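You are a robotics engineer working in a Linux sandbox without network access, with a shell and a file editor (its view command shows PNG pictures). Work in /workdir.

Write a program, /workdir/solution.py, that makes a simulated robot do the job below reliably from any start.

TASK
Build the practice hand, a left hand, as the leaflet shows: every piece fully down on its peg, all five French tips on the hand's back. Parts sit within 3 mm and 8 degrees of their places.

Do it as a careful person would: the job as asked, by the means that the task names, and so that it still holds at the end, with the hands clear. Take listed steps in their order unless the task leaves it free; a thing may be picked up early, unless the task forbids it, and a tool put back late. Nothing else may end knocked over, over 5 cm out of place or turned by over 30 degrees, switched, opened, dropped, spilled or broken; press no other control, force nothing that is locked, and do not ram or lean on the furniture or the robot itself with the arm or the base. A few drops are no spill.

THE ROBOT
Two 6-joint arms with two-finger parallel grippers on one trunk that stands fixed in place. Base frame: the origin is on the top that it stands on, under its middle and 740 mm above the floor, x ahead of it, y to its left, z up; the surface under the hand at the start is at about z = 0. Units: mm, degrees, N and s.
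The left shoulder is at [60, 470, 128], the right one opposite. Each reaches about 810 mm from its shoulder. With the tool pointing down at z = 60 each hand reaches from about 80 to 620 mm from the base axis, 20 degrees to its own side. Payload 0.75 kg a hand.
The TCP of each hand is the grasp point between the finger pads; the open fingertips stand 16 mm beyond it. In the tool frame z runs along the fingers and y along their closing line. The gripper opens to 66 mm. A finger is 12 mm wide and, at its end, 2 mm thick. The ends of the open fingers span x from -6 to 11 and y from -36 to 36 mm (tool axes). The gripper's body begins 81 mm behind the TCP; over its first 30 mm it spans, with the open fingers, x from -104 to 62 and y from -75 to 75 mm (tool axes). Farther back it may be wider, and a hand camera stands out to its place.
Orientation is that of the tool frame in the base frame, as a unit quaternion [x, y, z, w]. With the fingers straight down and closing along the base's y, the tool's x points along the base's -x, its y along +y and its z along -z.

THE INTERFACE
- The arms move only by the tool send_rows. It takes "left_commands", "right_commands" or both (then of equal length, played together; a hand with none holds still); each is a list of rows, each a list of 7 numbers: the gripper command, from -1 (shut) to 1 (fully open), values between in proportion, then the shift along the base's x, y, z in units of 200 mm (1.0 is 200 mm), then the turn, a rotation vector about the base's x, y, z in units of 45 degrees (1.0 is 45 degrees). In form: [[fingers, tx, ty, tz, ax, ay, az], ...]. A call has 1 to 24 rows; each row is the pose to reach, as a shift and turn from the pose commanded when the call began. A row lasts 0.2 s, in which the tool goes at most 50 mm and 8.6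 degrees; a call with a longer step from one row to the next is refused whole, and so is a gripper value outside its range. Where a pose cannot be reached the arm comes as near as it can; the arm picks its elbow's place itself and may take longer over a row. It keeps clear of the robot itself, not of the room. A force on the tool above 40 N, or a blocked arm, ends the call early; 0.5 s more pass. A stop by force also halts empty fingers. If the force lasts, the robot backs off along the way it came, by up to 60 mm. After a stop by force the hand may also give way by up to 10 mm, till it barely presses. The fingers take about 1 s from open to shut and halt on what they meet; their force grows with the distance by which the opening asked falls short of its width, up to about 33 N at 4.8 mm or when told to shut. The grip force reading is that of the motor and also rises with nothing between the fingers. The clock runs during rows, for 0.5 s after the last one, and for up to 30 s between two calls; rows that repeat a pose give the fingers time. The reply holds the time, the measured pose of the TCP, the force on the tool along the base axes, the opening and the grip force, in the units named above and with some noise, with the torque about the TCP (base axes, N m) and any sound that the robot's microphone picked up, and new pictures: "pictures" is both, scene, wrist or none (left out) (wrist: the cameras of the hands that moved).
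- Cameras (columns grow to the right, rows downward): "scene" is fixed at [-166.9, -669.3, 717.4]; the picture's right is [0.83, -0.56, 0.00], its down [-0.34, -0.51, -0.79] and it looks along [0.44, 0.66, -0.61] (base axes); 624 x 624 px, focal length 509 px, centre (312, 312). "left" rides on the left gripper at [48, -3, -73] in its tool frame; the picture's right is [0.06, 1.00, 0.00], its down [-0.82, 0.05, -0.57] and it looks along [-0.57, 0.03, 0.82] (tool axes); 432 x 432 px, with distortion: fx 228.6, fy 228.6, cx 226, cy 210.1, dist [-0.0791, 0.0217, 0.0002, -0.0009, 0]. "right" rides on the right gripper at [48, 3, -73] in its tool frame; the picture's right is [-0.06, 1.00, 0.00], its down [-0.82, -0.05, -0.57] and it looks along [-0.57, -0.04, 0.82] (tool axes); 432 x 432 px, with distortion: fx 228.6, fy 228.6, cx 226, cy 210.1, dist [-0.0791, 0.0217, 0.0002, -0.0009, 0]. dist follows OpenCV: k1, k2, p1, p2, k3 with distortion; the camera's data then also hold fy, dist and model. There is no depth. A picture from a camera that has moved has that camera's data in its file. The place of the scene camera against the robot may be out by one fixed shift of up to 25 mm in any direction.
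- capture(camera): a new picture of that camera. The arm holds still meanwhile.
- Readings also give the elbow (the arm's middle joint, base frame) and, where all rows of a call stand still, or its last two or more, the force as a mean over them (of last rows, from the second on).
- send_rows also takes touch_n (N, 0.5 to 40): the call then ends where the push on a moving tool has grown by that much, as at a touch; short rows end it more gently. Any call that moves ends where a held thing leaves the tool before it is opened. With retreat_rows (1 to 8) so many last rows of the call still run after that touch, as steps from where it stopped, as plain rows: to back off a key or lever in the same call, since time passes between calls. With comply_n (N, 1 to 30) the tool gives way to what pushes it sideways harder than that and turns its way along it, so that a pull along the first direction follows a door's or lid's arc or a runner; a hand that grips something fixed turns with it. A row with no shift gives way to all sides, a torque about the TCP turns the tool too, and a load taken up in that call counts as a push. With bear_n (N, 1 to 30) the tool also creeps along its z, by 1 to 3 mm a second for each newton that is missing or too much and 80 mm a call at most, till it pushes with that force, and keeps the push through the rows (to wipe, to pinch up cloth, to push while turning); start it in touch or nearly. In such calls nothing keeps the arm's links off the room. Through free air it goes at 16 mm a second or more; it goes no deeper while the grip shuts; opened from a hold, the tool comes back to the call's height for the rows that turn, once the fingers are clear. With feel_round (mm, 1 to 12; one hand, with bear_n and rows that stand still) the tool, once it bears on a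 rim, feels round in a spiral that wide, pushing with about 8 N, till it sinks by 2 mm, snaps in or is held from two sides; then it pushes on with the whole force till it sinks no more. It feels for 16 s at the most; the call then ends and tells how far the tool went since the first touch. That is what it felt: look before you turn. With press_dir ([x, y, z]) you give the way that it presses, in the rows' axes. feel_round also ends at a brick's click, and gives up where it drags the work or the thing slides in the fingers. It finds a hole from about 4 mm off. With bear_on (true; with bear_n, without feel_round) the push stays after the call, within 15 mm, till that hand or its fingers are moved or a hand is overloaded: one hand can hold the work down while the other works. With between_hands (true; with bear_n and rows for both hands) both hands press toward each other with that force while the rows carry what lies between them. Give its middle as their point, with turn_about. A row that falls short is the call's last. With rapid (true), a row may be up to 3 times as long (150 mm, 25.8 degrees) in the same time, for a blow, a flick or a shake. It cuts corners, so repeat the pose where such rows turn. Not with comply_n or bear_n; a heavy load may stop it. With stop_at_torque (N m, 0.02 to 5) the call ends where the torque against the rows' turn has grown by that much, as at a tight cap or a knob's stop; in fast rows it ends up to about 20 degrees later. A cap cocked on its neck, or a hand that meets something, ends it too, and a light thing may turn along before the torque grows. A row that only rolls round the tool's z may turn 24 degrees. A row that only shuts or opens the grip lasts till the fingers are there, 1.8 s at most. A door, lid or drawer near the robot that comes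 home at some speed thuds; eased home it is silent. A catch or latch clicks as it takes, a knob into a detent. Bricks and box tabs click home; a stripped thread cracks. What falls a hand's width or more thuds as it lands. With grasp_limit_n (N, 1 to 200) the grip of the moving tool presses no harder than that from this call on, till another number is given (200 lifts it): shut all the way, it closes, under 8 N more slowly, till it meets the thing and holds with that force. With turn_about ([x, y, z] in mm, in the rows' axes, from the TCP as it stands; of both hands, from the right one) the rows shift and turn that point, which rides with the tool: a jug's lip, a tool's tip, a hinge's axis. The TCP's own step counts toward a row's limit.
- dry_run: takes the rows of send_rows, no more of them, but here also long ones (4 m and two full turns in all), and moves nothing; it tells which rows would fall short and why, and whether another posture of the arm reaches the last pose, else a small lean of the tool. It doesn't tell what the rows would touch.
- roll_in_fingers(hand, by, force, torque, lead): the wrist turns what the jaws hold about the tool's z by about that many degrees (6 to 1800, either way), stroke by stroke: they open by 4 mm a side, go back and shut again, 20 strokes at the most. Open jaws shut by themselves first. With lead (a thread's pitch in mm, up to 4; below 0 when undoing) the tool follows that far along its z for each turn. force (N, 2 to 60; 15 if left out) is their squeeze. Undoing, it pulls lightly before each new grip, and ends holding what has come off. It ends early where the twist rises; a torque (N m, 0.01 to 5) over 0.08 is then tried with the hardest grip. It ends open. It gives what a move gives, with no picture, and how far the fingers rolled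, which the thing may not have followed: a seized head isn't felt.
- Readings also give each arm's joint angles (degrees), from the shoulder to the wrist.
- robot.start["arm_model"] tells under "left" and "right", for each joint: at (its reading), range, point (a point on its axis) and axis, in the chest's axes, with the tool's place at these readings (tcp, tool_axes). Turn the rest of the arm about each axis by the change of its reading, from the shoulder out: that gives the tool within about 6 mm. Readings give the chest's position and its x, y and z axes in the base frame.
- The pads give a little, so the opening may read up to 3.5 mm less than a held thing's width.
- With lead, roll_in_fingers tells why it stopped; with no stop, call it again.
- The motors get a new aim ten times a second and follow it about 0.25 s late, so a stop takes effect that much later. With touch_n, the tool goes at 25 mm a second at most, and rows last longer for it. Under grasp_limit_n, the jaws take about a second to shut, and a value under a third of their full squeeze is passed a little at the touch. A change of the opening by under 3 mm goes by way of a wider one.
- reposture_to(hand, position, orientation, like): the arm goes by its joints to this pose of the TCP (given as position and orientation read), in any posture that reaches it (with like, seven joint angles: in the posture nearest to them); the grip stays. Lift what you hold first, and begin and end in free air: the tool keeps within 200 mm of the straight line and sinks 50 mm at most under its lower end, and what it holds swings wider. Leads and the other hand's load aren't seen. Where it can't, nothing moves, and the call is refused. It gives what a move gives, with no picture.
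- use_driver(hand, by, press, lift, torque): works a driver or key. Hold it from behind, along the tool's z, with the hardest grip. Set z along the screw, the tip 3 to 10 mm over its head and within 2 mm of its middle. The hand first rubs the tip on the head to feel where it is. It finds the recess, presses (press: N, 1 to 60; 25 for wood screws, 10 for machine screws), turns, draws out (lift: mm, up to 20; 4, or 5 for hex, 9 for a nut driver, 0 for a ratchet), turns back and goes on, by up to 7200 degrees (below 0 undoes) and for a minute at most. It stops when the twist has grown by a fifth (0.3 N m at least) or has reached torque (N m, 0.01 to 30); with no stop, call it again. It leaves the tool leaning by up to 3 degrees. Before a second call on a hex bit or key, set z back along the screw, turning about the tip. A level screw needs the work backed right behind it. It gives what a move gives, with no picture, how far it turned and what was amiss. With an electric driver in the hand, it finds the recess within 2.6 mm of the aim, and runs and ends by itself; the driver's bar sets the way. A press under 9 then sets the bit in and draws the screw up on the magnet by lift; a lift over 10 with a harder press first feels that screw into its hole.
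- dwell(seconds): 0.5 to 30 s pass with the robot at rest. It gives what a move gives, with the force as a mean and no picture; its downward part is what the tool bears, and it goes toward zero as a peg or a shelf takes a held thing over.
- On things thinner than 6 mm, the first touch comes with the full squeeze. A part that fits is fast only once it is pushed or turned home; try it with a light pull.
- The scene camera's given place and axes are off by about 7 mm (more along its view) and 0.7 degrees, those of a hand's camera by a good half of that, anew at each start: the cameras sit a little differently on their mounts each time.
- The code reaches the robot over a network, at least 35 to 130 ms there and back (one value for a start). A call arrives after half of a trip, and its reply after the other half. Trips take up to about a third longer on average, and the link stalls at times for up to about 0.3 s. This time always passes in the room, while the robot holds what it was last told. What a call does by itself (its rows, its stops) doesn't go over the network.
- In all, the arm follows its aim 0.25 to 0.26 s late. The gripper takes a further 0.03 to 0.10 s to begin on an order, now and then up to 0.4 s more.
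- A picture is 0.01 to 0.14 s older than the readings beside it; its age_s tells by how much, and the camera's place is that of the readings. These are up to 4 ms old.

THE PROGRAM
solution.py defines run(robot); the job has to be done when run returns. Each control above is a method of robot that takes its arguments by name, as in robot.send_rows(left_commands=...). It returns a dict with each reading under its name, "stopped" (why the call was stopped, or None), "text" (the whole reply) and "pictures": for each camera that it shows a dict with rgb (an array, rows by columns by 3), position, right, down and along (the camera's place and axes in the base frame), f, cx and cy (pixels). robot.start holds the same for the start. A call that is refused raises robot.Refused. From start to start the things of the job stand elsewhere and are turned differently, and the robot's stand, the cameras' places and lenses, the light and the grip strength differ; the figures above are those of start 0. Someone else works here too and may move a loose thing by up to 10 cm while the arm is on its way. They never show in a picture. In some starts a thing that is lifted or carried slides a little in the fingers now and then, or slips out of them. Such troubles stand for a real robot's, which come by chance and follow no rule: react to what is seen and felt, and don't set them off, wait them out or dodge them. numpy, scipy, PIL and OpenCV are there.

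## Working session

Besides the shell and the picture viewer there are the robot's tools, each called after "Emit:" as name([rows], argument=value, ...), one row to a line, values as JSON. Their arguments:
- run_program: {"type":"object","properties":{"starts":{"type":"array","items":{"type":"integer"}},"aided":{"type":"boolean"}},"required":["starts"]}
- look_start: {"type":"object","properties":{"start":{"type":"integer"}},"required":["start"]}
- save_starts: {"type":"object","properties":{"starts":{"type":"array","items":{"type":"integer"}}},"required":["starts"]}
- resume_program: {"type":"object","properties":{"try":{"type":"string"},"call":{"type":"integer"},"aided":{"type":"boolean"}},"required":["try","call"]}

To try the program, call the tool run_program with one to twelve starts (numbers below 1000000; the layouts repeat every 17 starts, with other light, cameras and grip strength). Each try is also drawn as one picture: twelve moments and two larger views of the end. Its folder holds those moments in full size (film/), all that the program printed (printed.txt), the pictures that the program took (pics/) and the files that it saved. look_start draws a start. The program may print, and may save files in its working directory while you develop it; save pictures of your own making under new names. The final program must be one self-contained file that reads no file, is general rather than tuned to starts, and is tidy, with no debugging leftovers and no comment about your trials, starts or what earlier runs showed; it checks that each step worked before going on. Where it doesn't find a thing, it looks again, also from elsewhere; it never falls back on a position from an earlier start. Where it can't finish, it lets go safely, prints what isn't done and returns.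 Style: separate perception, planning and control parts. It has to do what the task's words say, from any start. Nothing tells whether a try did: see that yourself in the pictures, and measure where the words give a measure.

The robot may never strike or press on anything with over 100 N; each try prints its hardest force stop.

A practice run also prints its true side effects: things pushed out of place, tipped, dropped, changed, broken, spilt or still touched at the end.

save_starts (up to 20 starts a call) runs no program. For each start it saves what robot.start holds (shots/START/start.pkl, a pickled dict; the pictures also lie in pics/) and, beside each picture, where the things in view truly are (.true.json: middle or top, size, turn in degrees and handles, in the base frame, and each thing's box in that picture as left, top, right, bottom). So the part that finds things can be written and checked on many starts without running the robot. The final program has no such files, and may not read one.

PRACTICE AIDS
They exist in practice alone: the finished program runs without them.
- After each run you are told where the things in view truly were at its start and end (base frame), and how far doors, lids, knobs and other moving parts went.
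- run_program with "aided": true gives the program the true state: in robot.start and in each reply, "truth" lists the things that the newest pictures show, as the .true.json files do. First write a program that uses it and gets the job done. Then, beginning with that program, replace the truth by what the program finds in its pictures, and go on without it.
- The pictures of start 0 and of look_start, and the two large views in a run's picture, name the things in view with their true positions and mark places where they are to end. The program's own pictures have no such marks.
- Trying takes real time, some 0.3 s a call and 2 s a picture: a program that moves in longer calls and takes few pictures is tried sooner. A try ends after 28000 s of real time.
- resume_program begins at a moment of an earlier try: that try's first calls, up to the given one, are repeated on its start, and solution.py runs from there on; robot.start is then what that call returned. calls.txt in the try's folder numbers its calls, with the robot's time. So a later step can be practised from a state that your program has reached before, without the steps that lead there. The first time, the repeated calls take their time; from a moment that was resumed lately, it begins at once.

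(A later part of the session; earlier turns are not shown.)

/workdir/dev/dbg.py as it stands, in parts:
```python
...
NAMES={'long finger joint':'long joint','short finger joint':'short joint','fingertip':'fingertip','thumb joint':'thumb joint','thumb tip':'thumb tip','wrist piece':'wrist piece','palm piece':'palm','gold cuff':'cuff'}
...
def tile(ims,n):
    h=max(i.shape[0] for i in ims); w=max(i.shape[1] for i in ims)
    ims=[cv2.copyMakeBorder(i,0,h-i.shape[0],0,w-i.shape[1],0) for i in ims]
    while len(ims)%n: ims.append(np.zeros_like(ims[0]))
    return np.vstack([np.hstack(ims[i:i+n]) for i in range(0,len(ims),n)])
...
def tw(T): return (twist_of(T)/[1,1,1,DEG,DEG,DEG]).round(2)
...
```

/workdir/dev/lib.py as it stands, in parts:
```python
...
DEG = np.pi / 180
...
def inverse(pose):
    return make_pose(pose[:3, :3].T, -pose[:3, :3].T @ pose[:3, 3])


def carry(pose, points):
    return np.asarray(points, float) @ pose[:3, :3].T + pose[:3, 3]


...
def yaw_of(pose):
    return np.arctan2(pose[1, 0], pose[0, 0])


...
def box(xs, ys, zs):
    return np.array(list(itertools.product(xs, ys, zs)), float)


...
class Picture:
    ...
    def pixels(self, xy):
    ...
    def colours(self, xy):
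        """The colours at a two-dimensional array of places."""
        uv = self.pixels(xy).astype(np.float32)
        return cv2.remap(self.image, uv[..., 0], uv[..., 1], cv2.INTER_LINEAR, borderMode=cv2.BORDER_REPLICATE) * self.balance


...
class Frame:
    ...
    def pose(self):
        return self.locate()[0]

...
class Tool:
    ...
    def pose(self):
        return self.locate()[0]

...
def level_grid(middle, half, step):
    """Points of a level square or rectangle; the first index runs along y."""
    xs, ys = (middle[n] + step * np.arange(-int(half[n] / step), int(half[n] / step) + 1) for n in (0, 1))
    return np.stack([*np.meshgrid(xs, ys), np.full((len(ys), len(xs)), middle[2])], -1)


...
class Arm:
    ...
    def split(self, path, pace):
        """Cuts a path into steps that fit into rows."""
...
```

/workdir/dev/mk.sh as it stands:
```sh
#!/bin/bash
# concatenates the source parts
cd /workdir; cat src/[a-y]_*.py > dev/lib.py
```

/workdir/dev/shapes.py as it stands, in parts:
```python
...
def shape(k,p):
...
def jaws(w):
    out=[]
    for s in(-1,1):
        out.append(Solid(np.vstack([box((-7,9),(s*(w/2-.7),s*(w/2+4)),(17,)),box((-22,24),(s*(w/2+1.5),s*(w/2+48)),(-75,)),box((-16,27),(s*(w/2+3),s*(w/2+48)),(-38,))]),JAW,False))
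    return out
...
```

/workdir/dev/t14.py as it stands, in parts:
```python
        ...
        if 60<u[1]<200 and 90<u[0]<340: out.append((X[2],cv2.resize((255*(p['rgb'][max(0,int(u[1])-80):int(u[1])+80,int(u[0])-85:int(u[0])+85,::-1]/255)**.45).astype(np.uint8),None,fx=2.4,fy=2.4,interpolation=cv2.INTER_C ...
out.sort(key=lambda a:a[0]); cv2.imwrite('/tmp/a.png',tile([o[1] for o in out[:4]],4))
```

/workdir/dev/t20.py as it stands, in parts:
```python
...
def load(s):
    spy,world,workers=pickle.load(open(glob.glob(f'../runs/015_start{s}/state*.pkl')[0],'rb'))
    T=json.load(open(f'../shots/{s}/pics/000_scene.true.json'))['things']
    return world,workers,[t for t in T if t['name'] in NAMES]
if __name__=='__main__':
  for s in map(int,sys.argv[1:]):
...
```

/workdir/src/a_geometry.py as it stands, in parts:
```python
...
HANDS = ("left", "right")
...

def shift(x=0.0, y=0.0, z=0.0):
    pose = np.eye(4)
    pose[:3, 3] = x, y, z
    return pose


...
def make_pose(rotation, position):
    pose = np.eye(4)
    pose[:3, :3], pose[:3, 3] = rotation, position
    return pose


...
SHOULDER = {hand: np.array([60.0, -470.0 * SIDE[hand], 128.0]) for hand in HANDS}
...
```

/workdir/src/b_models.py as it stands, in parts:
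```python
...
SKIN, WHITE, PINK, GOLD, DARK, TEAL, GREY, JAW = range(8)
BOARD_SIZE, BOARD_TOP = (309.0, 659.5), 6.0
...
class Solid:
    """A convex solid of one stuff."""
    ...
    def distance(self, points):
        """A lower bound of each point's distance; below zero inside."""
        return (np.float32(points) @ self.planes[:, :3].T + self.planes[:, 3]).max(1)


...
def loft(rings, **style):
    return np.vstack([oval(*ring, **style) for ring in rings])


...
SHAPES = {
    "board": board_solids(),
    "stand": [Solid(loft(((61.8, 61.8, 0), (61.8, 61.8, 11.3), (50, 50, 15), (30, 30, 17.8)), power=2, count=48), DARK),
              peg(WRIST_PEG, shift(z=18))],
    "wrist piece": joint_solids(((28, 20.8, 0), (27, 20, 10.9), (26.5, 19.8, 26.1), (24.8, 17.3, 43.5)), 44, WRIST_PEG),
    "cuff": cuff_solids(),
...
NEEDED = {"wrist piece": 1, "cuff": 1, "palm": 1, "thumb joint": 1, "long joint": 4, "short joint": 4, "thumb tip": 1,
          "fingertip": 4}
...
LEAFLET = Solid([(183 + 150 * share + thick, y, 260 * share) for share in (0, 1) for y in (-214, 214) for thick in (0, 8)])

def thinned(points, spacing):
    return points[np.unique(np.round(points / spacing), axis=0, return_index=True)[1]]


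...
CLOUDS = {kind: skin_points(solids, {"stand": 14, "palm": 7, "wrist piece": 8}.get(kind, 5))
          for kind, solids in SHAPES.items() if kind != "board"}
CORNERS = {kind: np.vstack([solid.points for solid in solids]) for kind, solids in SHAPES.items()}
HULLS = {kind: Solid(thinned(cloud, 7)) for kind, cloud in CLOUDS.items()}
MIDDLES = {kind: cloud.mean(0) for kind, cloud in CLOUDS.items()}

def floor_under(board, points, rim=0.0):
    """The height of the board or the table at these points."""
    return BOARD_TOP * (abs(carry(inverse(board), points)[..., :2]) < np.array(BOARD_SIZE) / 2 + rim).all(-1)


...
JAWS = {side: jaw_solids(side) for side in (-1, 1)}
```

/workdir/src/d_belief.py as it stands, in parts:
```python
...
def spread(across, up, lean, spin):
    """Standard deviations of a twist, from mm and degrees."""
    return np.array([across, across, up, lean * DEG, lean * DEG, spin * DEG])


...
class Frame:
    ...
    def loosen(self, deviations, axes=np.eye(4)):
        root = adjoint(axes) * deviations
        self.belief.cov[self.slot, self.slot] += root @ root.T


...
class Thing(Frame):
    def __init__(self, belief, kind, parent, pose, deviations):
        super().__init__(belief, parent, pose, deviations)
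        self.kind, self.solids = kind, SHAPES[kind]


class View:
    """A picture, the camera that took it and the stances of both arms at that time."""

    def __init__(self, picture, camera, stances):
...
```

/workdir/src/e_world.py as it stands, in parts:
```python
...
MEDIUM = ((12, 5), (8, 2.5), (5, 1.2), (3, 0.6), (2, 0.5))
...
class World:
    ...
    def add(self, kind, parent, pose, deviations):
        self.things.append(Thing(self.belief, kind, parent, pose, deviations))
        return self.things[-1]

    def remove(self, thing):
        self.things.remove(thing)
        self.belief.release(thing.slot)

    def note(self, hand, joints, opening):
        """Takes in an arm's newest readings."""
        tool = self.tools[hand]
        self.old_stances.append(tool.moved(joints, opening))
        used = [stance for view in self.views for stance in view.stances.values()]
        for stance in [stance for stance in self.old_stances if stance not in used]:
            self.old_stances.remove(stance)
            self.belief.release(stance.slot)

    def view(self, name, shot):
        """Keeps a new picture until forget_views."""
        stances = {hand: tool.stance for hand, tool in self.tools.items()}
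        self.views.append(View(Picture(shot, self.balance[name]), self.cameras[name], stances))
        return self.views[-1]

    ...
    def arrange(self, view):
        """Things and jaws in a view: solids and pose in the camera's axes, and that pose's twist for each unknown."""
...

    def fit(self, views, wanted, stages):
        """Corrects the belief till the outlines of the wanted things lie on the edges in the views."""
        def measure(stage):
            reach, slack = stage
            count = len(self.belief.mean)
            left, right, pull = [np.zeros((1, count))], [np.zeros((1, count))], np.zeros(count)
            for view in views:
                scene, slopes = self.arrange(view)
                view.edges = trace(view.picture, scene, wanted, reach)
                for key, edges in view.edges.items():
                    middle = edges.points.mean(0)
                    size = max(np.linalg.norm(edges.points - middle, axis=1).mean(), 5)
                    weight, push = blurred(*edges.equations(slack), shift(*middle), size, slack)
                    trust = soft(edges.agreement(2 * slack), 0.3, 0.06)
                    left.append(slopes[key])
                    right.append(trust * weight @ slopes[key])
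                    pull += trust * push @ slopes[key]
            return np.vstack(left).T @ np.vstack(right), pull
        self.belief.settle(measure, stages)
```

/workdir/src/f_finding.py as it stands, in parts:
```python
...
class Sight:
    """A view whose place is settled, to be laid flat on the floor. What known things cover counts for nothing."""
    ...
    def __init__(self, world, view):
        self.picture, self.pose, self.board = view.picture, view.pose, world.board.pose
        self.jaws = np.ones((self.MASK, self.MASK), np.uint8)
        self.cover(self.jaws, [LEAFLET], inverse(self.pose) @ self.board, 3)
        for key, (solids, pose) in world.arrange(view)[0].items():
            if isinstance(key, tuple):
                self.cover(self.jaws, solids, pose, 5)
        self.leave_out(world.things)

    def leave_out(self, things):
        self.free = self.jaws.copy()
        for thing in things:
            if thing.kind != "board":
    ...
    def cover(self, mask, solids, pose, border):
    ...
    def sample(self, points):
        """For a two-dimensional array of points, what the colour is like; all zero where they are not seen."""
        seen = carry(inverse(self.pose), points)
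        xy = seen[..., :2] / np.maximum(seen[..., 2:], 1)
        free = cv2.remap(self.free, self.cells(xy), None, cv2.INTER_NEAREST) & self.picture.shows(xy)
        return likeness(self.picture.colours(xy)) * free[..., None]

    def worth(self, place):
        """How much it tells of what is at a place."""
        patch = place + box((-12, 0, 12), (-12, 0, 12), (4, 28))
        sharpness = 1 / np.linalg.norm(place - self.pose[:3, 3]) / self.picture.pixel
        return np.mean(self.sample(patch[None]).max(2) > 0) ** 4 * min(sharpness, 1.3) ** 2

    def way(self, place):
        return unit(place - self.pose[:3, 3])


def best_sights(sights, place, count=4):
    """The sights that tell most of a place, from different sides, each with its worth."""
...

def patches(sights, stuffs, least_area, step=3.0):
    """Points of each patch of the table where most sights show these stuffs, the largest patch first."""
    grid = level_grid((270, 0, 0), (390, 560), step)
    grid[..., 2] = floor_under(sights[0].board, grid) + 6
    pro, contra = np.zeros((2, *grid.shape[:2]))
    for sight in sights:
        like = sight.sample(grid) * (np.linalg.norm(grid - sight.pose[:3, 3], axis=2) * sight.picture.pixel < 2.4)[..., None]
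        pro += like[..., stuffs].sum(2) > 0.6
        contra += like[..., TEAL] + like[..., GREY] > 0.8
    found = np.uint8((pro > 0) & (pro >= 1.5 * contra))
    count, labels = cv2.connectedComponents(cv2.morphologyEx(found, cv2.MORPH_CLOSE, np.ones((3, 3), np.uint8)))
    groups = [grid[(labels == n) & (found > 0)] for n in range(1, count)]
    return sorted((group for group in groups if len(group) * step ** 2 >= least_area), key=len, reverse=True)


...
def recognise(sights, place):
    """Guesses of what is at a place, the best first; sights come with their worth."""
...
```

View /workdir/start0/pics/000_scene.png

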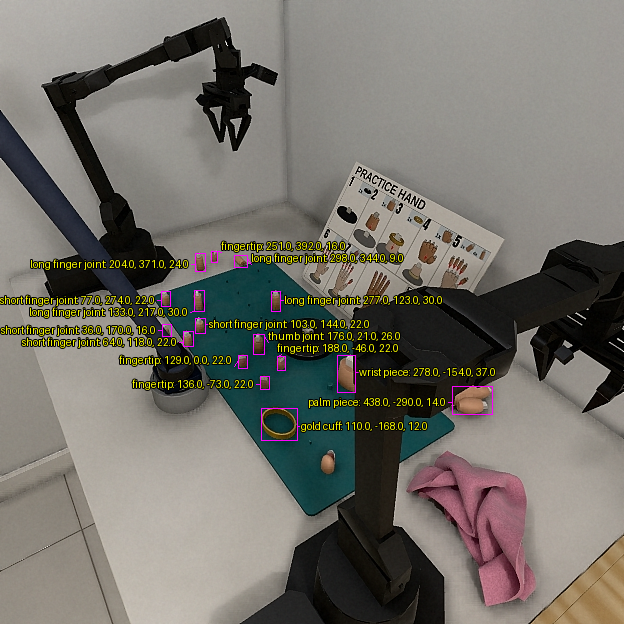

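```bash
cd /workdir/dev; ./mk.sh; export OMP_NUM_THREADS=1; (python t20.py 0 1 5 > /tmp/a.txt &  python t20.py 7 8 13 14 > /tmp/b.txt; wait); cat /tmp/a.txt /tmp/b.txt | cut -c1-260
```

```text
0 patches [8325, 2133, 1332, 765, 486, 414, 405, 378, 351, 315, 306, 288, 279, 270, 270, 261, 234] 0.7
   ok  palm 270 0 [ 441. -290.   15.] [ 3. -0.  1.] 91.0 w [np.float64(0.51), np.float64(0.45), np.float64(0.15), np.float64(0.26)] 8265 [('palm', 90, 0.91), ('palm', 90, 0.9)]
   ok  long joint 150 88 [302. 344.   9.] [ 4. -0.  0.] 89.0 w [np.float64(0.48), np.float64(0.19), np.float64(0.16), np.float64(0.26)] 498 [('long jo', 30, 0.9), ('thumb t', 150, 0.88)]
   BAD thumb tip None 96 [ 135. -286.   24.] [  25. -118.   12.] -6.0 w [np.float64(0.53), np.float64(0.36), np.float64(0.22)] 306 [('fingert', 60, 0.82), ('fingert', None, 0.8)]
   ok  fingertip None 16 [256. 391.  16.] [ 5. -1. -0.] -28.0 w [np.float64(0.56), np.float64(0.16), np.float64(0.49), np.float64(0.15)] 277 []
  n 17 left [] pink [(21861, array([ 282., -467.,    6.]))] 14.4
1 patches [3870, 2169, 1827, 1161, 945, 936, 549, 495, 495, 477, 468, 387, 387, 378, 333, 315, 315, 270, 261, 252, 252, 126, 72] 0.6
   BAD wrist piece 90 140 [595. 225.  20.] [149. -90.   4.] -43.0 w [np.float64(0.28), np.float64(0.08)] 142 [('palm', 270, 0.96), ('palm', 270, 0.95)]
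   ok  palm None 220 [ 504. -580.   50.] [ 179. -328.   -6.] -50.0 w [np.float64(0.23), np.float64(0.08), np.float64(0.07)] 1700 [('palm', 90, 0.89), ('palm', 270, 0.88)]
   ok  palm None 188 [ 279. -593.   50.] [ -46. -341.   -6.] -82.0 w [np.float64(0.37), np.float64(0.37)] 4542 [('palm', 90, 0.93), ('palm', 270, 0.92)]
   BAD thumb tip None 32 [ 237. -279.   24.] [ 20. -73.  12.] 133.0 w [np.float64(0.52), np.float64(0.51), np.float64(0.39), np.float64(0.42)] 779 [('fingert', None, 0.72), ('short j', 120, 0.71)]
   BAD palm None 300 [ 603. -107.   50.] [303.  20.  13.] 27.0 w [np.float64(0.21), np.float64(0.08)] 131 [('palm', 90, 0.96), ('palm', 270, 0.93)]
   ok  short joint 90 0 [448. 354.   8.] [-3.  2.  0.] -89.0 w [np.float64(0.58), np.float64(0.48), np.float64(0.53), np.float64(0.33)] 678 [('fingert', 90, 0.99), ('short j', 0, 0.95)]
   BAD long joint 30 304 [501. 220.   9.] [ 86.  33. -21.] -61.0 w [np.float64(0.19), np.float64(0.05)] 1 [('fingert', 120, 1.0)]
   ok  wrist piece None 32 [ 471. -152.   31.] [171. -25.  -6.] -61.0 w [np.float64(0.03), np.float64(0.02), np.float64(0.03)] 2 [('long jo', 60, 0.88), ('thumb t', None, 0.87)]
  n 23 left [(936, array([ 291., -557.,    6.])), (342, array([ 589., -556.,    6.])), (117, array([ 472., -556.,    6.])), (99, array([525., 245.,   6.])), (63, array([564., 244.,   6.]))] pink [(25992, array([ 324., -432.,    6.]))] 17.7
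5 patches [2709, 2241, 1386, 747, 549, 450, 432, 369, 333, 306, 306, 288, 279, 279, 270, 252, 243, 234, 234, 171, 108] 0.5
   ok  long joint 0 92 [197. 342.   9.] [-11.  -2.   0.] 88.0 w [np.float64(0.49), np.float64(0.48), np.float64(0.48), np.float64(0.18)] 844 [('long jo', 0, 0.88), ('thumb t', 150, 0.79)]
   BAD palm 270 348 [542. 122.  15.] [272.  -2. -15.] 27.0 w [np.float64(0.21), np.float64(0.11)] 148 [('palm', 90, 0.97), ('palm', 270, 0.94)]
   BAD thumb tip None 304 [ 174. -236.   24.] [ -7. -77.   2.] 86.0 w [np.float64(0.66), np.float64(0.34), np.float64(0.48), np.float64(0.56)] 815 [('fingert', None, 0.76)]
   BAD long joint 60 280 [573. 196.   9.] [ 224. -158.   -7.] 20.0 w [np.float64(0.22), np.float64(0.15), np.float64(0.18)] 53 [('long jo', 150, 0.94), ('thumb j', 60, 0.92)]
  skip [563. 117.   6.]
   BAD palm None 332 [424. 188.  50.] [154.  64.  20.] 11.0 w [np.float64(0.04), np.float64(0.02)] 7 [('wrist p', None, 0.85), ('thumb j', 150, 0.83)]
  n 20 left [(90, array([  73., -253.,   12.]))] pink [(22536, array([ 274., -470.,    6.]))] 14.7
7 patches [3159, 2223, 1458, 540, 504, 450, 432, 414, 360, 342, 333, 324, 297, 288, 252, 252, 243, 225, 63] 0.6
   ok  long joint None 40 [465. 330.  24.] [ 4.  1. -0.] -49.0 w [np.float64(0.51), np.float64(0.35), np.float64(0.26), np.float64(0.4)] 716 [('thumb t', None, 0.87), ('fingert', None, 0.83)]
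  skip [ 306. -374.    6.]
   ok  short joint 0 96 [145. 351.   8.] [3. 2. 0.] 88.0 w [np.float64(0.57), np.float64(0.56), np.float64(0.45)] 476 [('fingert', 60, 0.97), ('fingert', 90, 0.93)]
   ok  fingertip 270 216 [ 24. 200.   8.] [ 4. -1.  1.] 92.0 w [np.float64(0.59), np.float64(0.56), np.float64(0.55), np.float64(0.21)] 518 [('short j', 0, 0.69), ('fingert', 90, 0.66)]
   BAD short joint None 36 [ 66. 237.  22.] [-36. -11.   0.] -35.0 w [np.float64(0.62), np.float64(0.47), np.float64(0.19)] 130 []
   BAD thumb tip 90 140 [492. 153.  10.] [  31. -176.  -14.] 51.0 w [np.float64(0.06), np.float64(0.02)] 0 [('wrist p', None, 0.58), ('palm', None, 0.5)]
  n 18 left [] pink [(22545, array([ 284., -469.,    6.]))] 14.4
8 patches [2817, 2178, 1683, 468, 468, 432, 405, 396, 369, 360, 333, 279, 279, 270, 252, 252, 234, 216, 162, 135] 0.6
   ok  fingertip 120 176 [137. 182.   8.] [-1.  0.  0.] -94.0 w [np.float64(0.59), np.float64(0.51), np.float64(0.27), np.float64(0.4)] 501 [('short j', 0, 0.89), ('fingert', 150, 0.81)]
   ok  fingertip 90 348 [495. 304.   8.] [-1. -0.  0.] -90.0 w [np.float64(0.54), np.float64(0.52), np.float64(0.54), np.float64(0.38)] 635 [('short j', 0, 0.98), ('fingert', 30, 0.93)]
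   BAD thumb tip None 36 [ 245. -146.   24.] [ 40. -93.   2.] 1.0 w [np.float64(0.65), np.float64(0.56), np.float64(0.31), np.float64(0.39)] 825 [('fingert', None, 0.74)]
   ok  short joint None 0 [203. -53.  22.] [-2.  0.  0.] -35.0 w [np.float64(0.61), np.float64(0.45), np.float64(0.38), np.float64(0.39)] 532 [('fingert', None, 0.71)]
   ok  palm None 12 [ 345. -582.   50.] [ -64. -395.   -6.] -168.0 w [np.float64(0.36)] 2241 [('palm', 90, 0.88), ('palm', 270, 0.86)]
   ok  palm None 44 [ 294. -572.   50.] [-115. -385.   -6.] -136.0 w [np.float64(0.14), np.float64(0.14)] 596 [('palm', 270, 1.0), ('palm', 270, 0.97)]
   ok  palm None 224 [ 550. -586.   50.] [ 141. -399.   -6.] 44.0 w [np.float64(0.27), np.float64(0.08), np.float64(0.07)] 2136 [('palm', 270, 0.87), ('palm', 90, 0.86)]
  n 20 left [(180, array([ 376., -558.,    6.])), (81, array([ 511., -558.,    6.]))] pink [(25713, array([ 373., -433.,    6.]))] 15.3
13 patches [2934, 2079, 1116, 630, 396, 333, 324, 306, 297, 288, 270, 270, 234, 216, 207, 180, 171, 126] 0.6
   BAD thumb tip 30 176 [135. 121.  11.] [ 4. -1. -0.] -94.0 w [np.float64(0.58), np.float64(0.54), np.float64(0.27), np.float64(0.24)] 622 [('thumb j', 0, 1.0), ('thumb t', 90, 0.98)]
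   BAD thumb tip None 348 [ 188. -194.   24.] [17. 68. 12.] -80.0 w [np.float64(0.7), np.float64(0.49), np.float64(0.26), np.float64(0.47)] 696 [('fingert', None, 0.77)]
  skip [ 410. -375.    6.]
  n 17 left [] pink [(22149, array([ 380., -471.,    6.]))] 12.5
14 patches [2934, 2277, 963, 495, 495, 459, 441, 396, 333, 333, 324, 324, 315, 315, 306, 279, 243] 0.6
   ok  short joint 90 172 [  29. -107.    8.] [-1.  1.  0.] 86.0 w [np.float64(0.56), np.float64(0.55), np.float64(0.44), np.float64(0.28)] 523 [('fingert', 60, 0.97), ('fingert', 90, 0.94)]
   BAD fingertip 90 176 [ 33. 181.   8.] [-1.  0.  0.] 95.0 w [np.float64(0.52), np.float64(0.39), np.float64(0.47), np.float64(0.23)] 403 [('short j', 90, 0.97), ('fingert', 60, 0.92)]
   BAD thumb tip None 128 [ 174. -280.   24.] [68. 17. 12.] 29.0 w [np.float64(0.62), np.float64(0.51), np.float64(0.48), np.float64(0.22)] 467 [('fingert', None, 0.82), ('short j', None, 0.72)]
   ok  fingertip 90 88 [153. 337.   8.] [-2.  1.  0.] -92.0 w [np.float64(0.54), np.float64(0.42), np.float64(0.51), np.float64(0.31)] 496 [('short j', 0, 0.91), ('fingert', 150, 0.81)]
  n 17 left [] pink [(22554, array([ 279., -467.,    6.]))] 13.9
```

```bash
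cd /workdir/dev; cat > t21.py <<'E'
from dbg import *
import json,glob
from t20 import load
L=[]
for s in (0,1,3,4,5,7,8,13,14):
    world,workers,T=load(s); B=inverse(world.board.pose)
    P=np.array([carry(B,t['centre']) for t in T]); d=cdist(P[:,:2],P[:,:2])+999*np.eye(len(P))
    print(s,world.board.pose[:2,3].round(),round(yaw_of(world.board.pose)/DEG,1),P[:,:2].min(0).round(),P[:,:2].max(0).round(),d.min().round(), tw(world.stand.local))
E
python t21.py; df -h /workdir | tail -1; du -sh /workdir/runs
```

```text
0 [218. -10.] -0.1 [-182. -280.] [220. 402.] 47.0 [ 60.25  -0.12   6.     0.     0.   -89.46]
1 [263.  41.] 0.1 [-150. -294.] [188. 310.] 37.0 [ 60.32   0.02   6.    -0.    -0.   -90.15]
3 [220. -10.] 0.2 [-188. -303.] [144. 422.] 64.0 [ 60.28   0.33   6.     0.     0.   -89.77]
4 [312. -10.] 0.0 [-149. -205.] [153. 390.] 39.0 [ 60.15  -0.11   6.     0.     0.   -89.73]
5 [206. -11.] 0.3 [-149. -282.] [144. 364.] 45.0 [ 60.19  -0.27   6.    -0.    -0.   -90.37]
7 [219. -10.] 0.1 [-198. -304.] [243. 403.] 63.0 [ 60.34  -0.02   6.     0.     0.   -89.59]
8 [313.  40.] -0.1 [-230. -227.] [182. 327.] 44.0 [ 60.33  -0.02   6.     0.     0.   -89.6 ]
13 [317. -12.] -0.2 [-226. -282.] [163. 382.] 44.0 [ 60.26   0.16   6.     0.     0.   -89.6 ]
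14 [213.  -8.] 0.2 [-184. -314.] [150. 396.] 39.0 [ 60.05  -0.28   6.     0.     0.   -89.47]
/dev/vda        252G  2.1G   80G   3% /
612M	/workdir/runs
```

```bash
cd /workdir; python - <<'E'
import re
def sub(path,a,b,n=1):
    s=open(path).read(); assert a in s,(path,a); open(path,'w').write(s.replace(a,b,n))
sub('src/b_models.py','''

def thinned(''','''MAST = [Solid(loft(((44, 44, 0), (44, 44, 45)), power=2, count=12)),
        Solid(loft(((24, 24, 45), (24, 24, 100, -5), (24, 24, 470, -170)), power=2, count=12)[:24]),
        Solid(loft(((24, 24, 100, -5), (24, 24, 470, -170)), power=2, count=12))]


def thinned(''')
sub('src/b_models.py',"Solid(loft(((24, 24, 45), (24, 24, 100, -5), (24, 24, 470, -170)), power=2, count=12)[:24]),","Solid(loft(((24, 24, 45), (24, 24, 100, -5)), power=2, count=12)),")
sub('src/f_finding.py','''        self.jaws = np.ones((self.MASK, self.MASK), np.uint8)
        self.cover(self.jaws, [LEAFLET], inverse(self.pose) @ self.board, 3)
        for key, (solids, pose) in world.arrange(view)[0].items():
            if isinstance(key, tuple):
                self.cover(self.jaws, solids, pose, 5)
        self.leave_out(world.things)

    def leave_out(self, things):
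        self.free = self.jaws.copy()
''','''        self.open = np.ones((self.MASK, self.MASK), np.uint8)
        self.cover(self.open, [LEAFLET], inverse(self.pose) @ self.board, 7)
        self.cover(self.open, MAST, inverse(self.pose), 3)
        for key, (solids, pose) in world.arrange(view)[0].items():
            if isinstance(key, tuple):
                self.cover(self.open, solids, pose, 5)
        self.leave_out([thing for thing in world.things if thing.parent])

    def leave_out(self, things):
        self.free = self.open.copy()
''')
sub('src/f_finding.py','''    def way(self, place):''','''    def support(self, kind, pose):
        """Of a piece supposed here: the share that has a piece's colours, and the share that is in view."""
        like = self.sample(carry(pose, CLOUDS[kind])[None])[0]
        own, floor = like[:, [SKIN, GOLD, PINK]].sum(), like[:, [TEAL, GREY]].sum()
        return own / (own + floor + 1e-6), (own + floor) / len(like)

    def way(self, place):''')
sub('src/f_finding.py','''    found = np.uint8((pro > 0) & (pro >= 1.5 * contra))
''','''    found = np.uint8((pro > 0) & (pro >= 1.5 * contra) & on_table(sights[0].board, grid))
''')
sub('src/f_finding.py','''def patches(sights''','''def on_table(board, points):
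    """Whether points lie on the open table: not under the leaflet, nor on an arm's foot."""
    x, y, _ = np.moveaxis(carry(inverse(board), points), -1, 0)
    feet = np.hypot(points[..., 0] - SHOULDER["left"][0], abs(points[..., 1]) - SHOULDER["left"][1])
    return (abs(x) < 340) & (abs(points[..., 1]) < 530) & ~((x > 185) & (abs(y) < 220)) & (feet > 105)


def patches(sights''')
sub('src/e_world.py','''    def note(self''','''    def loose(self):
        return [thing for thing in self.things if thing.kind in NEEDED and not thing.parent]

    def note(self''')
sub('src/e_world.py','''    def fit(self, views''','''    def check(self, views, stages):
        """Fits all things and jaws to the views."""
        self.fit(views, [*self.things, *itertools.product(HANDS, JAWS)], stages)

    def fit(self, views''')
sub('src/d_belief.py','''        self.kind, self.solids = kind, SHAPES[kind]
''','''        self.kind, self.solids = kind, SHAPES[kind]

    @property
    def middle(self):
        return carry(self.pose, MIDDLES[self.kind])
''')
s=open('src/f_finding.py').read().rstrip('\n')
s+='''


def agreement(views, thing):
    """How well a thing's outline lay on edges at the last fit; 0 if it was not in view."""
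    seen = [view.edges[thing] for view in views if thing in view.edges]
    return np.average([edges.agreement() for edges in seen], weights=[len(edges.points) for edges in seen]) if seen else 0.0


def add_guess(world, guess):
    """Adds a piece that rests on the floor, or on the board's edge."""
    piece = world.add(guess.kind, None, guess.pose, np.zeros(6))
    edge = abs((abs(carry(inverse(world.board.pose), guess.place)[:2]) - np.array(BOARD_SIZE) / 2).max())
    askew = edge < HULLS[guess.kind].radius
    level = shift(*MIDDLES[guess.kind]) @ make_pose(guess.pose[:3, :3].T, 0)
    piece.loosen(spread(3, 2 if askew else 0.4, 5 if askew else 0.5, 12), level)
    if guess.roll is not None:
        piece.loosen(spread(0, 0, 2, 5 if guess.kind == "palm" else 20))
    return piece


def confirm(world, views, guesses):
    """Adds the guess whose colours and outline together match the views best."""
    belief, scores = world.belief, []
    before = belief.mean.copy(), belief.cov.copy()
    for guess in guesses:
        piece = add_guess(world, guess)
        world.fit(views, [piece], MEDIUM)
        scores.append(guess.score * agreement(views, piece))
        log(f"    {guess.kind} {guess.roll} {guess.yaw} {guess.score:.0f} {agreement(views, piece):.2f}")  #dbg
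        world.remove(piece)
        belief.mean[:], belief.cov[:] = before
    piece = add_guess(world, guesses[np.argmax(scores)])
    world.fit(views, [piece], MEDIUM)
    return piece


def drop_missing(world, sights):
    """Forgets the loose pieces whose places the sights show to be empty."""
    for piece in world.loose():
        shares = [share for sight in sights for share, seen in [sight.support(piece.kind, piece.pose)]
                  if seen > 0.7 and sight.worth(piece.middle * (1, 1, 0)) > 0.3]
        if shares and max(shares) < 0.4:
            log(f"  gone: {piece.kind} {piece.middle.round()} {np.round(shares, 2)}")  #dbg
            world.remove(piece)


def add_new(world, sights, views=None):
    """Adds the pieces that the sights show and that are not yet known. Close views also judge their outlines."""
    added = []
    for sight in sights:
        sight.leave_out(world.things)
    for patch in patches(sights, [SKIN, GOLD], 60) * 2:
        left = patch[sum(sight.sample(patch[None])[0][:, [SKIN, GOLD]].sum(1) for sight in sights) > 0.6]
        chosen = best_sights(sights, left.mean(0)) if len(left) > max(6, 0.3 * len(patch)) else []
        if not chosen or chosen[0][1] < 0.2 or len(world.things) > 30:
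            continue
        guesses = recognise(chosen, left.mean(0))
        shares = [sight.support(guesses[0].kind, guesses[0].pose) for sight, _ in chosen] if guesses else [(0, 0)]
        if np.median([share * min(1, 2 * seen) for share, seen in shares]) > 0.55 and on_table(sights[0].board, guesses[0].place):
            added.append(confirm(world, views, guesses[:5]) if views else add_guess(world, guesses[0]))
            for sight in sights:
                sight.leave_out(world.things)
    return added


def cloth_balls(sights):
    """Balls that cover any cloth on the table."""
    balls = [np.zeros((0, 4))]
    for patch in patches(sights, [PINK], 2500):
        points = thinned(patch, 14) * (1, 1, 0)
        inside = -Solid(np.vstack([points - (0, 0, 500), points + (0, 0, 500)])).distance(points)
        balls.append(np.c_[points, np.minimum(14 + inside, 75)])
    return np.vstack(balls)


'''
open('src/f_finding.py','w').write(s)
sub('src/a_geometry.py','''

def shift(''','''log = print  #dbg


def shift(''')
E
cd dev; ./mk.sh; cat > t22.py <<'E'
from dbg import *
from t20 import load
import sys
for s in map(int,sys.argv[1:]):
    world,workers,T=load(s); t0=time.time()
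    S=[Sight(world,v) for v in world.views]
    C=cloth_balls(S); A=add_new(world,S); out=[]
    for p in A:
        c=carry(p.pose,(CORNERS[p.kind].min(0)+CORNERS[p.kind].max(0))/2)
        t=min(T,key=lambda t:np.linalg.norm(c[:2]-t['centre'][:2]))
        if NAMES[t['name']]!=p.kind: out.append((p.kind,NAMES[t['name']],round(np.linalg.norm(c[:2]-t['centre'][:2]))))
    print(s,len(A),out,len(C),C.min(0).round(),C.max(0).round(),round(time.time()-t0))
E
export OMP_NUM_THREADS=1; (python t22.py 0 1 5 3 4 > /tmp/a.txt &  python t22.py 7 8 13 14 > /tmp/b.txt; wait); cat /tmp/a.txt /tmp/b.txt | cut -c1-260
```

```text
0 11 [] 125 [ 216. -528.    0.   14.] [ 357. -369.    0.   74.] 18
1 12 [('thumb tip', 'cuff', 76)] 151 [ 237. -528.    0.   14.] [ 414. -315.    0.   75.] 16
5 7 [] 120 [ 207. -528.    0.   14.] [ 357. -369.    0.   75.] 17
3 7 [('thumb tip', 'short joint', 73), ('fingertip', 'short joint', 5)] 120 [ 219. -528.    0.   14.] [ 372. -369.    0.   75.] 18
4 8 [] 123 [ 309. -528.    0.   14.] [ 456. -369.    0.   75.] 17
7 12 [] 121 [ 216. -528.    0.   14.] [ 357. -369.    0.   74.] 16
8 10 [] 153 [ 285. -528.    0.   14.] [ 456. -327.    0.   75.] 17
13 4 [('thumb tip', 'thumb joint', 4)] 118 [ 315. -528.    0.   14.] [ 456. -369.    0.   74.] 19
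14 12 [('fingertip', 'short joint', 1)] 123 [ 213. -528.    0.   14.] [ 357. -369.    0.   74.] 16
```

```bash
cd /workdir; cat > dev/ed.py <<'E'
def sub(path,a,b,n=1):
    path='/workdir/src/'+path
    s=open(path).read(); assert a in s,(path,a); open(path,'w').write(s.replace(a,b,n))
E
cd dev; python - <<'E'
from ed import sub
sub('b_models.py','''

def floor_under''','''CORES = {kind: np.vstack([0.65 * thinned(solid.points, 6) + 0.35 * solid.middle
                          for solid in SHAPES[kind] if solid.stuff in (SKIN, GOLD)]) for kind in NEEDED}


def floor_under''')
sub('f_finding.py',"like = self.sample(carry(pose, CLOUDS[kind])[None])[0]","like = self.sample(carry(pose, CORES[kind])[None])[0]")
sub('f_finding.py',"        if np.median([share *","        log(guesses[0].kind, round(guesses[0].score), np.round(shares, 2).tolist())  #dbg\n        if np.median([share *")
E
./mk.sh; export OMP_NUM_THREADS=1; (python t22.py 0 1 5 3 4 > /tmp/a.txt &  python t22.py 7 8 13 14 > /tmp/b.txt; wait); cat /tmp/a.txt /tmp/b.txt | grep '^[0-9]' | cut -c1-160; cat /tmp/a.txt /tmp/b.txt | grep -v '^[0-9]' | python -c "
import sys,numpy as np
R=[]
for l in sys.stdin:
    a,b=l.split('[[',1); v=np.array(eval('[['+b)); R.append((np.median(v[:,0]*np.minimum(1,2*v[:,1])),l.strip()))
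for r in sorted(R)[:14]: print(round(r[0],2),r[1])"
```

```text
0 17 [('thumb tip', 'cuff', 120)] 125 [ 216. -528.    0.   14.] [ 357. -369.    0.   74.] 14
1 17 [('thumb tip', 'cuff', 76)] 151 [ 237. -528.    0.   14.] [ 414. -315.    0.   75.] 13
5 17 [('thumb tip', 'short joint', 77)] 120 [ 207. -528.    0.   14.] [ 357. -369.    0.   75.] 12
3 17 [('thumb tip', 'short joint', 73), ('fingertip', 'short joint', 5)] 120 [ 219. -528.    0.   14.] [ 372. -369.    0.   75.] 14
4 18 [('thumb tip', 'cuff', 94)] 123 [ 309. -528.    0.   14.] [ 456. -369.    0.   75.] 13
7 17 [('short joint', 'fingertip', 38)] 121 [ 216. -528.    0.   14.] [ 357. -369.    0.   74.] 14
8 17 [('thumb tip', 'short joint', 101)] 153 [ 285. -528.    0.   14.] [ 456. -327.    0.   75.] 13
13 17 [('thumb tip', 'thumb joint', 4), ('thumb tip', 'cuff', 70)] 118 [ 315. -528.    0.   14.] [ 456. -369.    0.   74.] 13
14 17 [('fingertip', 'short joint', 1), ('thumb tip', 'cuff', 70)] 123 [ 213. -528.    0.   14.] [ 357. -369.    0.   74.] 15
0.61 fingertip 103 [[0.6100000143051147, 1.0], [0.5, 1.0], [0.6399999856948853, 1.0]]
0.65 short joint 66 [[0.5099999904632568, 1.0], [0.7699999809265137, 1.0], [0.5799999833106995, 1.0], [0.7200000286102295, 1.0]]
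0.69 short joint 174 [[0.5199999809265137, 1.0], [0.8500000238418579, 1.0]]
0.69 short joint 429 [[0.6800000071525574, 1.0], [0.5699999928474426, 1.0], [0.8999999761581421, 0.9900000095367432], [0.6899999976158142, 1.0]]
0.71 long joint 185 [[0.6700000166893005, 1.0], [0.75, 1.0]]
0.72 thumb joint 836 [[0.6399999856948853, 1.0], [0.75, 1.0], [0.9200000166893005, 1.0], [0.6800000071525574, 1.0]]
0.74 short joint 142 [[0.5799999833106995, 1.0], [0.8999999761581421, 1.0]]
0.74 short joint 495 [[0.7300000190734863, 1.0], [0.5199999809265137, 1.0], [0.8700000047683716, 1.0], [0.75, 1.0]]
0.74 short joint 191 [[0.5899999737739563, 1.0], [0.8999999761581421, 1.0], [0.6499999761581421, 1.0], [0.8399999737739563, 1.0]]
0.75 fingertip 355 [[0.800000011920929, 1.0], [0.6899999976158142, 1.0], [0.9200000166893005, 1.0], [0.5, 1.0]]
0.76 short joint 543 [[0.6600000262260437, 1.0], [0.8500000238418579, 0.9900000095367432], [0.8500000238418579, 1.0], [0.4399999976158142, 1.0]]
0.76 fingertip 415 [[0.949999988079071, 1.0], [0.6200000047683716, 1.0], [0.7599999904632568, 1.0], [0.7699999809265137, 1.0]]
0.76 short joint 598 [[0.7599999904632568, 1.0], [0.7699999809265137, 1.0], [0.8100000023841858, 1.0], [0.75, 1.0]]
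0.77 fingertip 672 [[0.6700000166893005, 1.0], [0.9900000095367432, 1.0], [0.6299999952316284, 1.0], [0.8600000143051147, 1.0]]
```

```bash
cd /workdir/dev; cat > t23.py <<'E'
from dbg import *
from t20 import load
import sys,lib
lib.log=lambda *a:None
def topmap(S,world,step=1.0,mid=(250,40,12),half=(260,420)):
    grid=level_grid(mid,half,step); best=np.zeros(grid.shape[:2]); out=np.zeros((*grid.shape[:2],3),np.uint8)
    for s in S:
        s.leave_out([]); seen=carry(inverse(s.pose),grid); xy=seen[...,:2]/np.maximum(seen[...,2:],1)
        ok=s.sample(grid).max(2)>0; d=np.linalg.norm(grid-s.pose[:3,3],axis=2); w=ok*(s.pose[2,3]/d)**3/d/s.picture.pixel
        c=s.picture.colours(xy); m=w>best; out[m]=np.clip(c[m],0,255); best[m]=w[m]
    out=np.ascontiguousarray(out[...,::-1])
    for p in world.loose():
        P=((carry(p.pose,CLOUDS[p.kind])-grid[0,0])[:,:2]/step).astype(np.int32)
        cv2.polylines(out,[cv2.convexHull(P)],True,(0,255,0)); cv2.putText(out,p.kind[:7],tuple(map(int,P.max(0))),0,.4,(0,0,255))
    return out
if __name__=='__main__':
  ims=[]
  for s in map(int,sys.argv[1:]):
    world,workers,T=load(s)
    S=[Sight(world,v) for v in world.views]; A=add_new(world,S)
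    ims.append(topmap(S,world))
  cv2.imwrite('/tmp/a.png',tile(ims,2))
E
python t23.py 4 7
```

```text
(no output)
```

View /tmp/a.png

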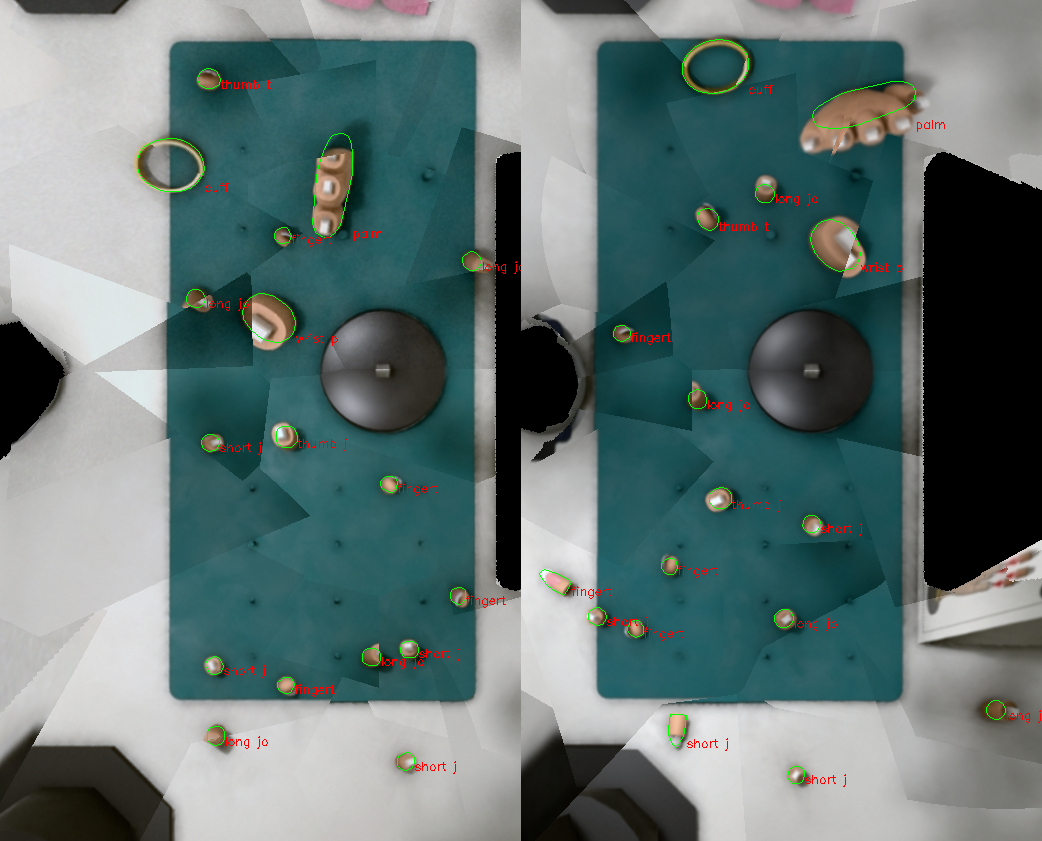

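```bash
cd /workdir/dev; cat > t24.py <<'E'
from dbg import *
from t20 import load
import sys,lib
ims=[]
for s in (0,1,4,7,8,13):
    world,workers,T=load(s)
    for n in (7,):
        v=world.views[n]; im=v.picture.image[...,::-1].copy()
        P=carry(inverse(v.pose)@world.board.pose,[(183+150*a,y,260*a) for a,y in [(0,t) for t in np.linspace(-214,214,30)]+[(t,214) for t in np.linspace(0,1,30)]+[(t,-214) for t in np.linspace(0,1,30)]])
        P=P[P[:,2]>20]
        for u in v.picture.pixels(P[:,:2]/P[:,2:]): cv2.circle(im,tuple(map(int,u)),1,(0,0,255),-1)
        ims.append(cv2.resize(im,None,fx=.8,fy=.8))
cv2.imwrite('/tmp/a.png',tile(ims,3))
lib.log=lambda *a:None
world,workers,T=load(4); S=[Sight(world,v) for v in world.views]
print([(p.kind[:5],p.middle[:2].round().tolist()) for p in add_new(world,S)][-5:])
E
python t24.py
```

```text
[('finge', [380.0, 103.0]), ('short', [400.0, 270.0]), ('finge', [273.0, -146.0]), ('finge', [447.0, 215.0]), ('palm', [374.0, -471.0])]
```

View /tmp/a.png

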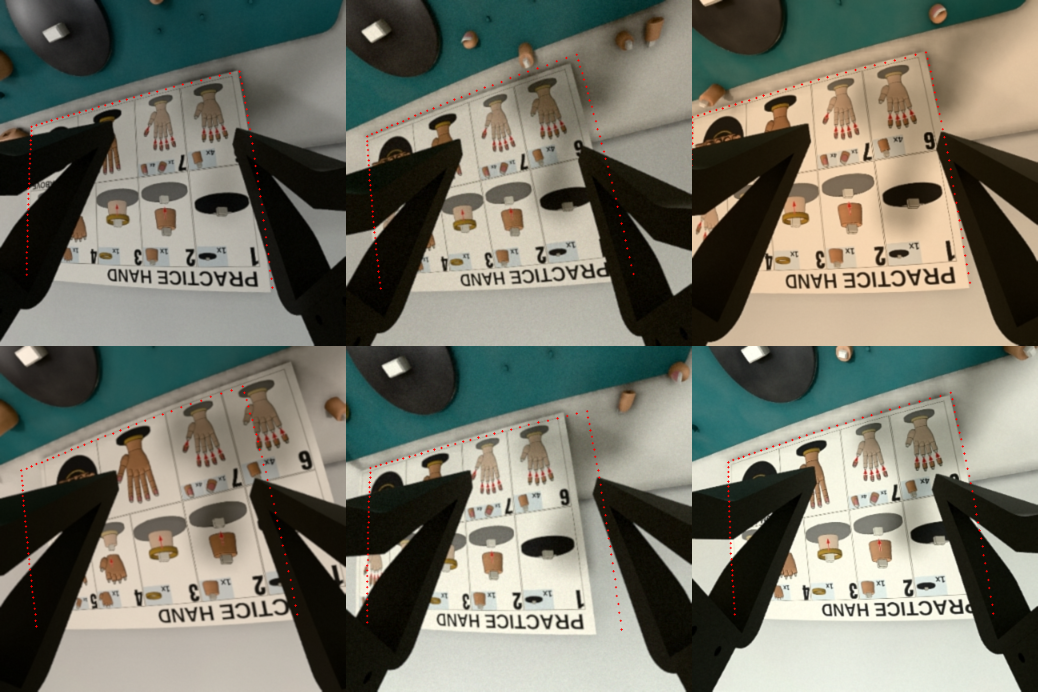

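```bash
cd /workdir/dev; cat > t25.py <<'E'
from dbg import *
from t20 import load
import sys,lib
lib.LEAFLET=Solid(box((900,901),(0,1),(0,1)))
ims=[]
for s in (0,1,3,4,5,7,8,13,14):
    world,workers,T=load(s); B=world.board.pose
    u,y=np.meshgrid(np.arange(320,-30,-1.5),np.arange(320,-320,-1.5),indexing='ij')
    G=carry(B,np.stack([183+u*.5,y,u*.866],-1)); C=[]
    for v in world.views:
        S=Sight(world,v); seen=carry(inverse(S.pose),G); xy=seen[...,:2]/np.maximum(seen[...,2:],1)
        ok=S.sample(G).max(2)>0; c=S.picture.colours(xy); 
        nrm=B[:3,:3]@[-.866,0,.5]; d=S.pose[:3,3]-G; w=ok*(d@nrm)/np.linalg.norm(d,axis=2)**2*(v.camera is not world.cameras['scene'] or .01)
        C.append((c,w))
    k=np.argmax([w for _,w in C],0); out=np.take_along_axis(np.array([c for c,_ in C]),k[None,...,None],0)[0]
    out=np.ascontiguousarray(np.uint8(np.clip(out,0,255))[...,::-1]); cv2.rectangle(out,(int((320-214)/1.5),int(20/1.5)),(int((320+214)/1.5),int(320/1.5)),(0,0,255))
    cv2.putText(out,f'{s} {B[:2,3].round()}',(2,12),0,.45,(255,0,0)); ims.append(out)
cv2.imwrite('/tmp/a.png',tile(ims,3))
E
python t25.py
```

```text
(no output)
```

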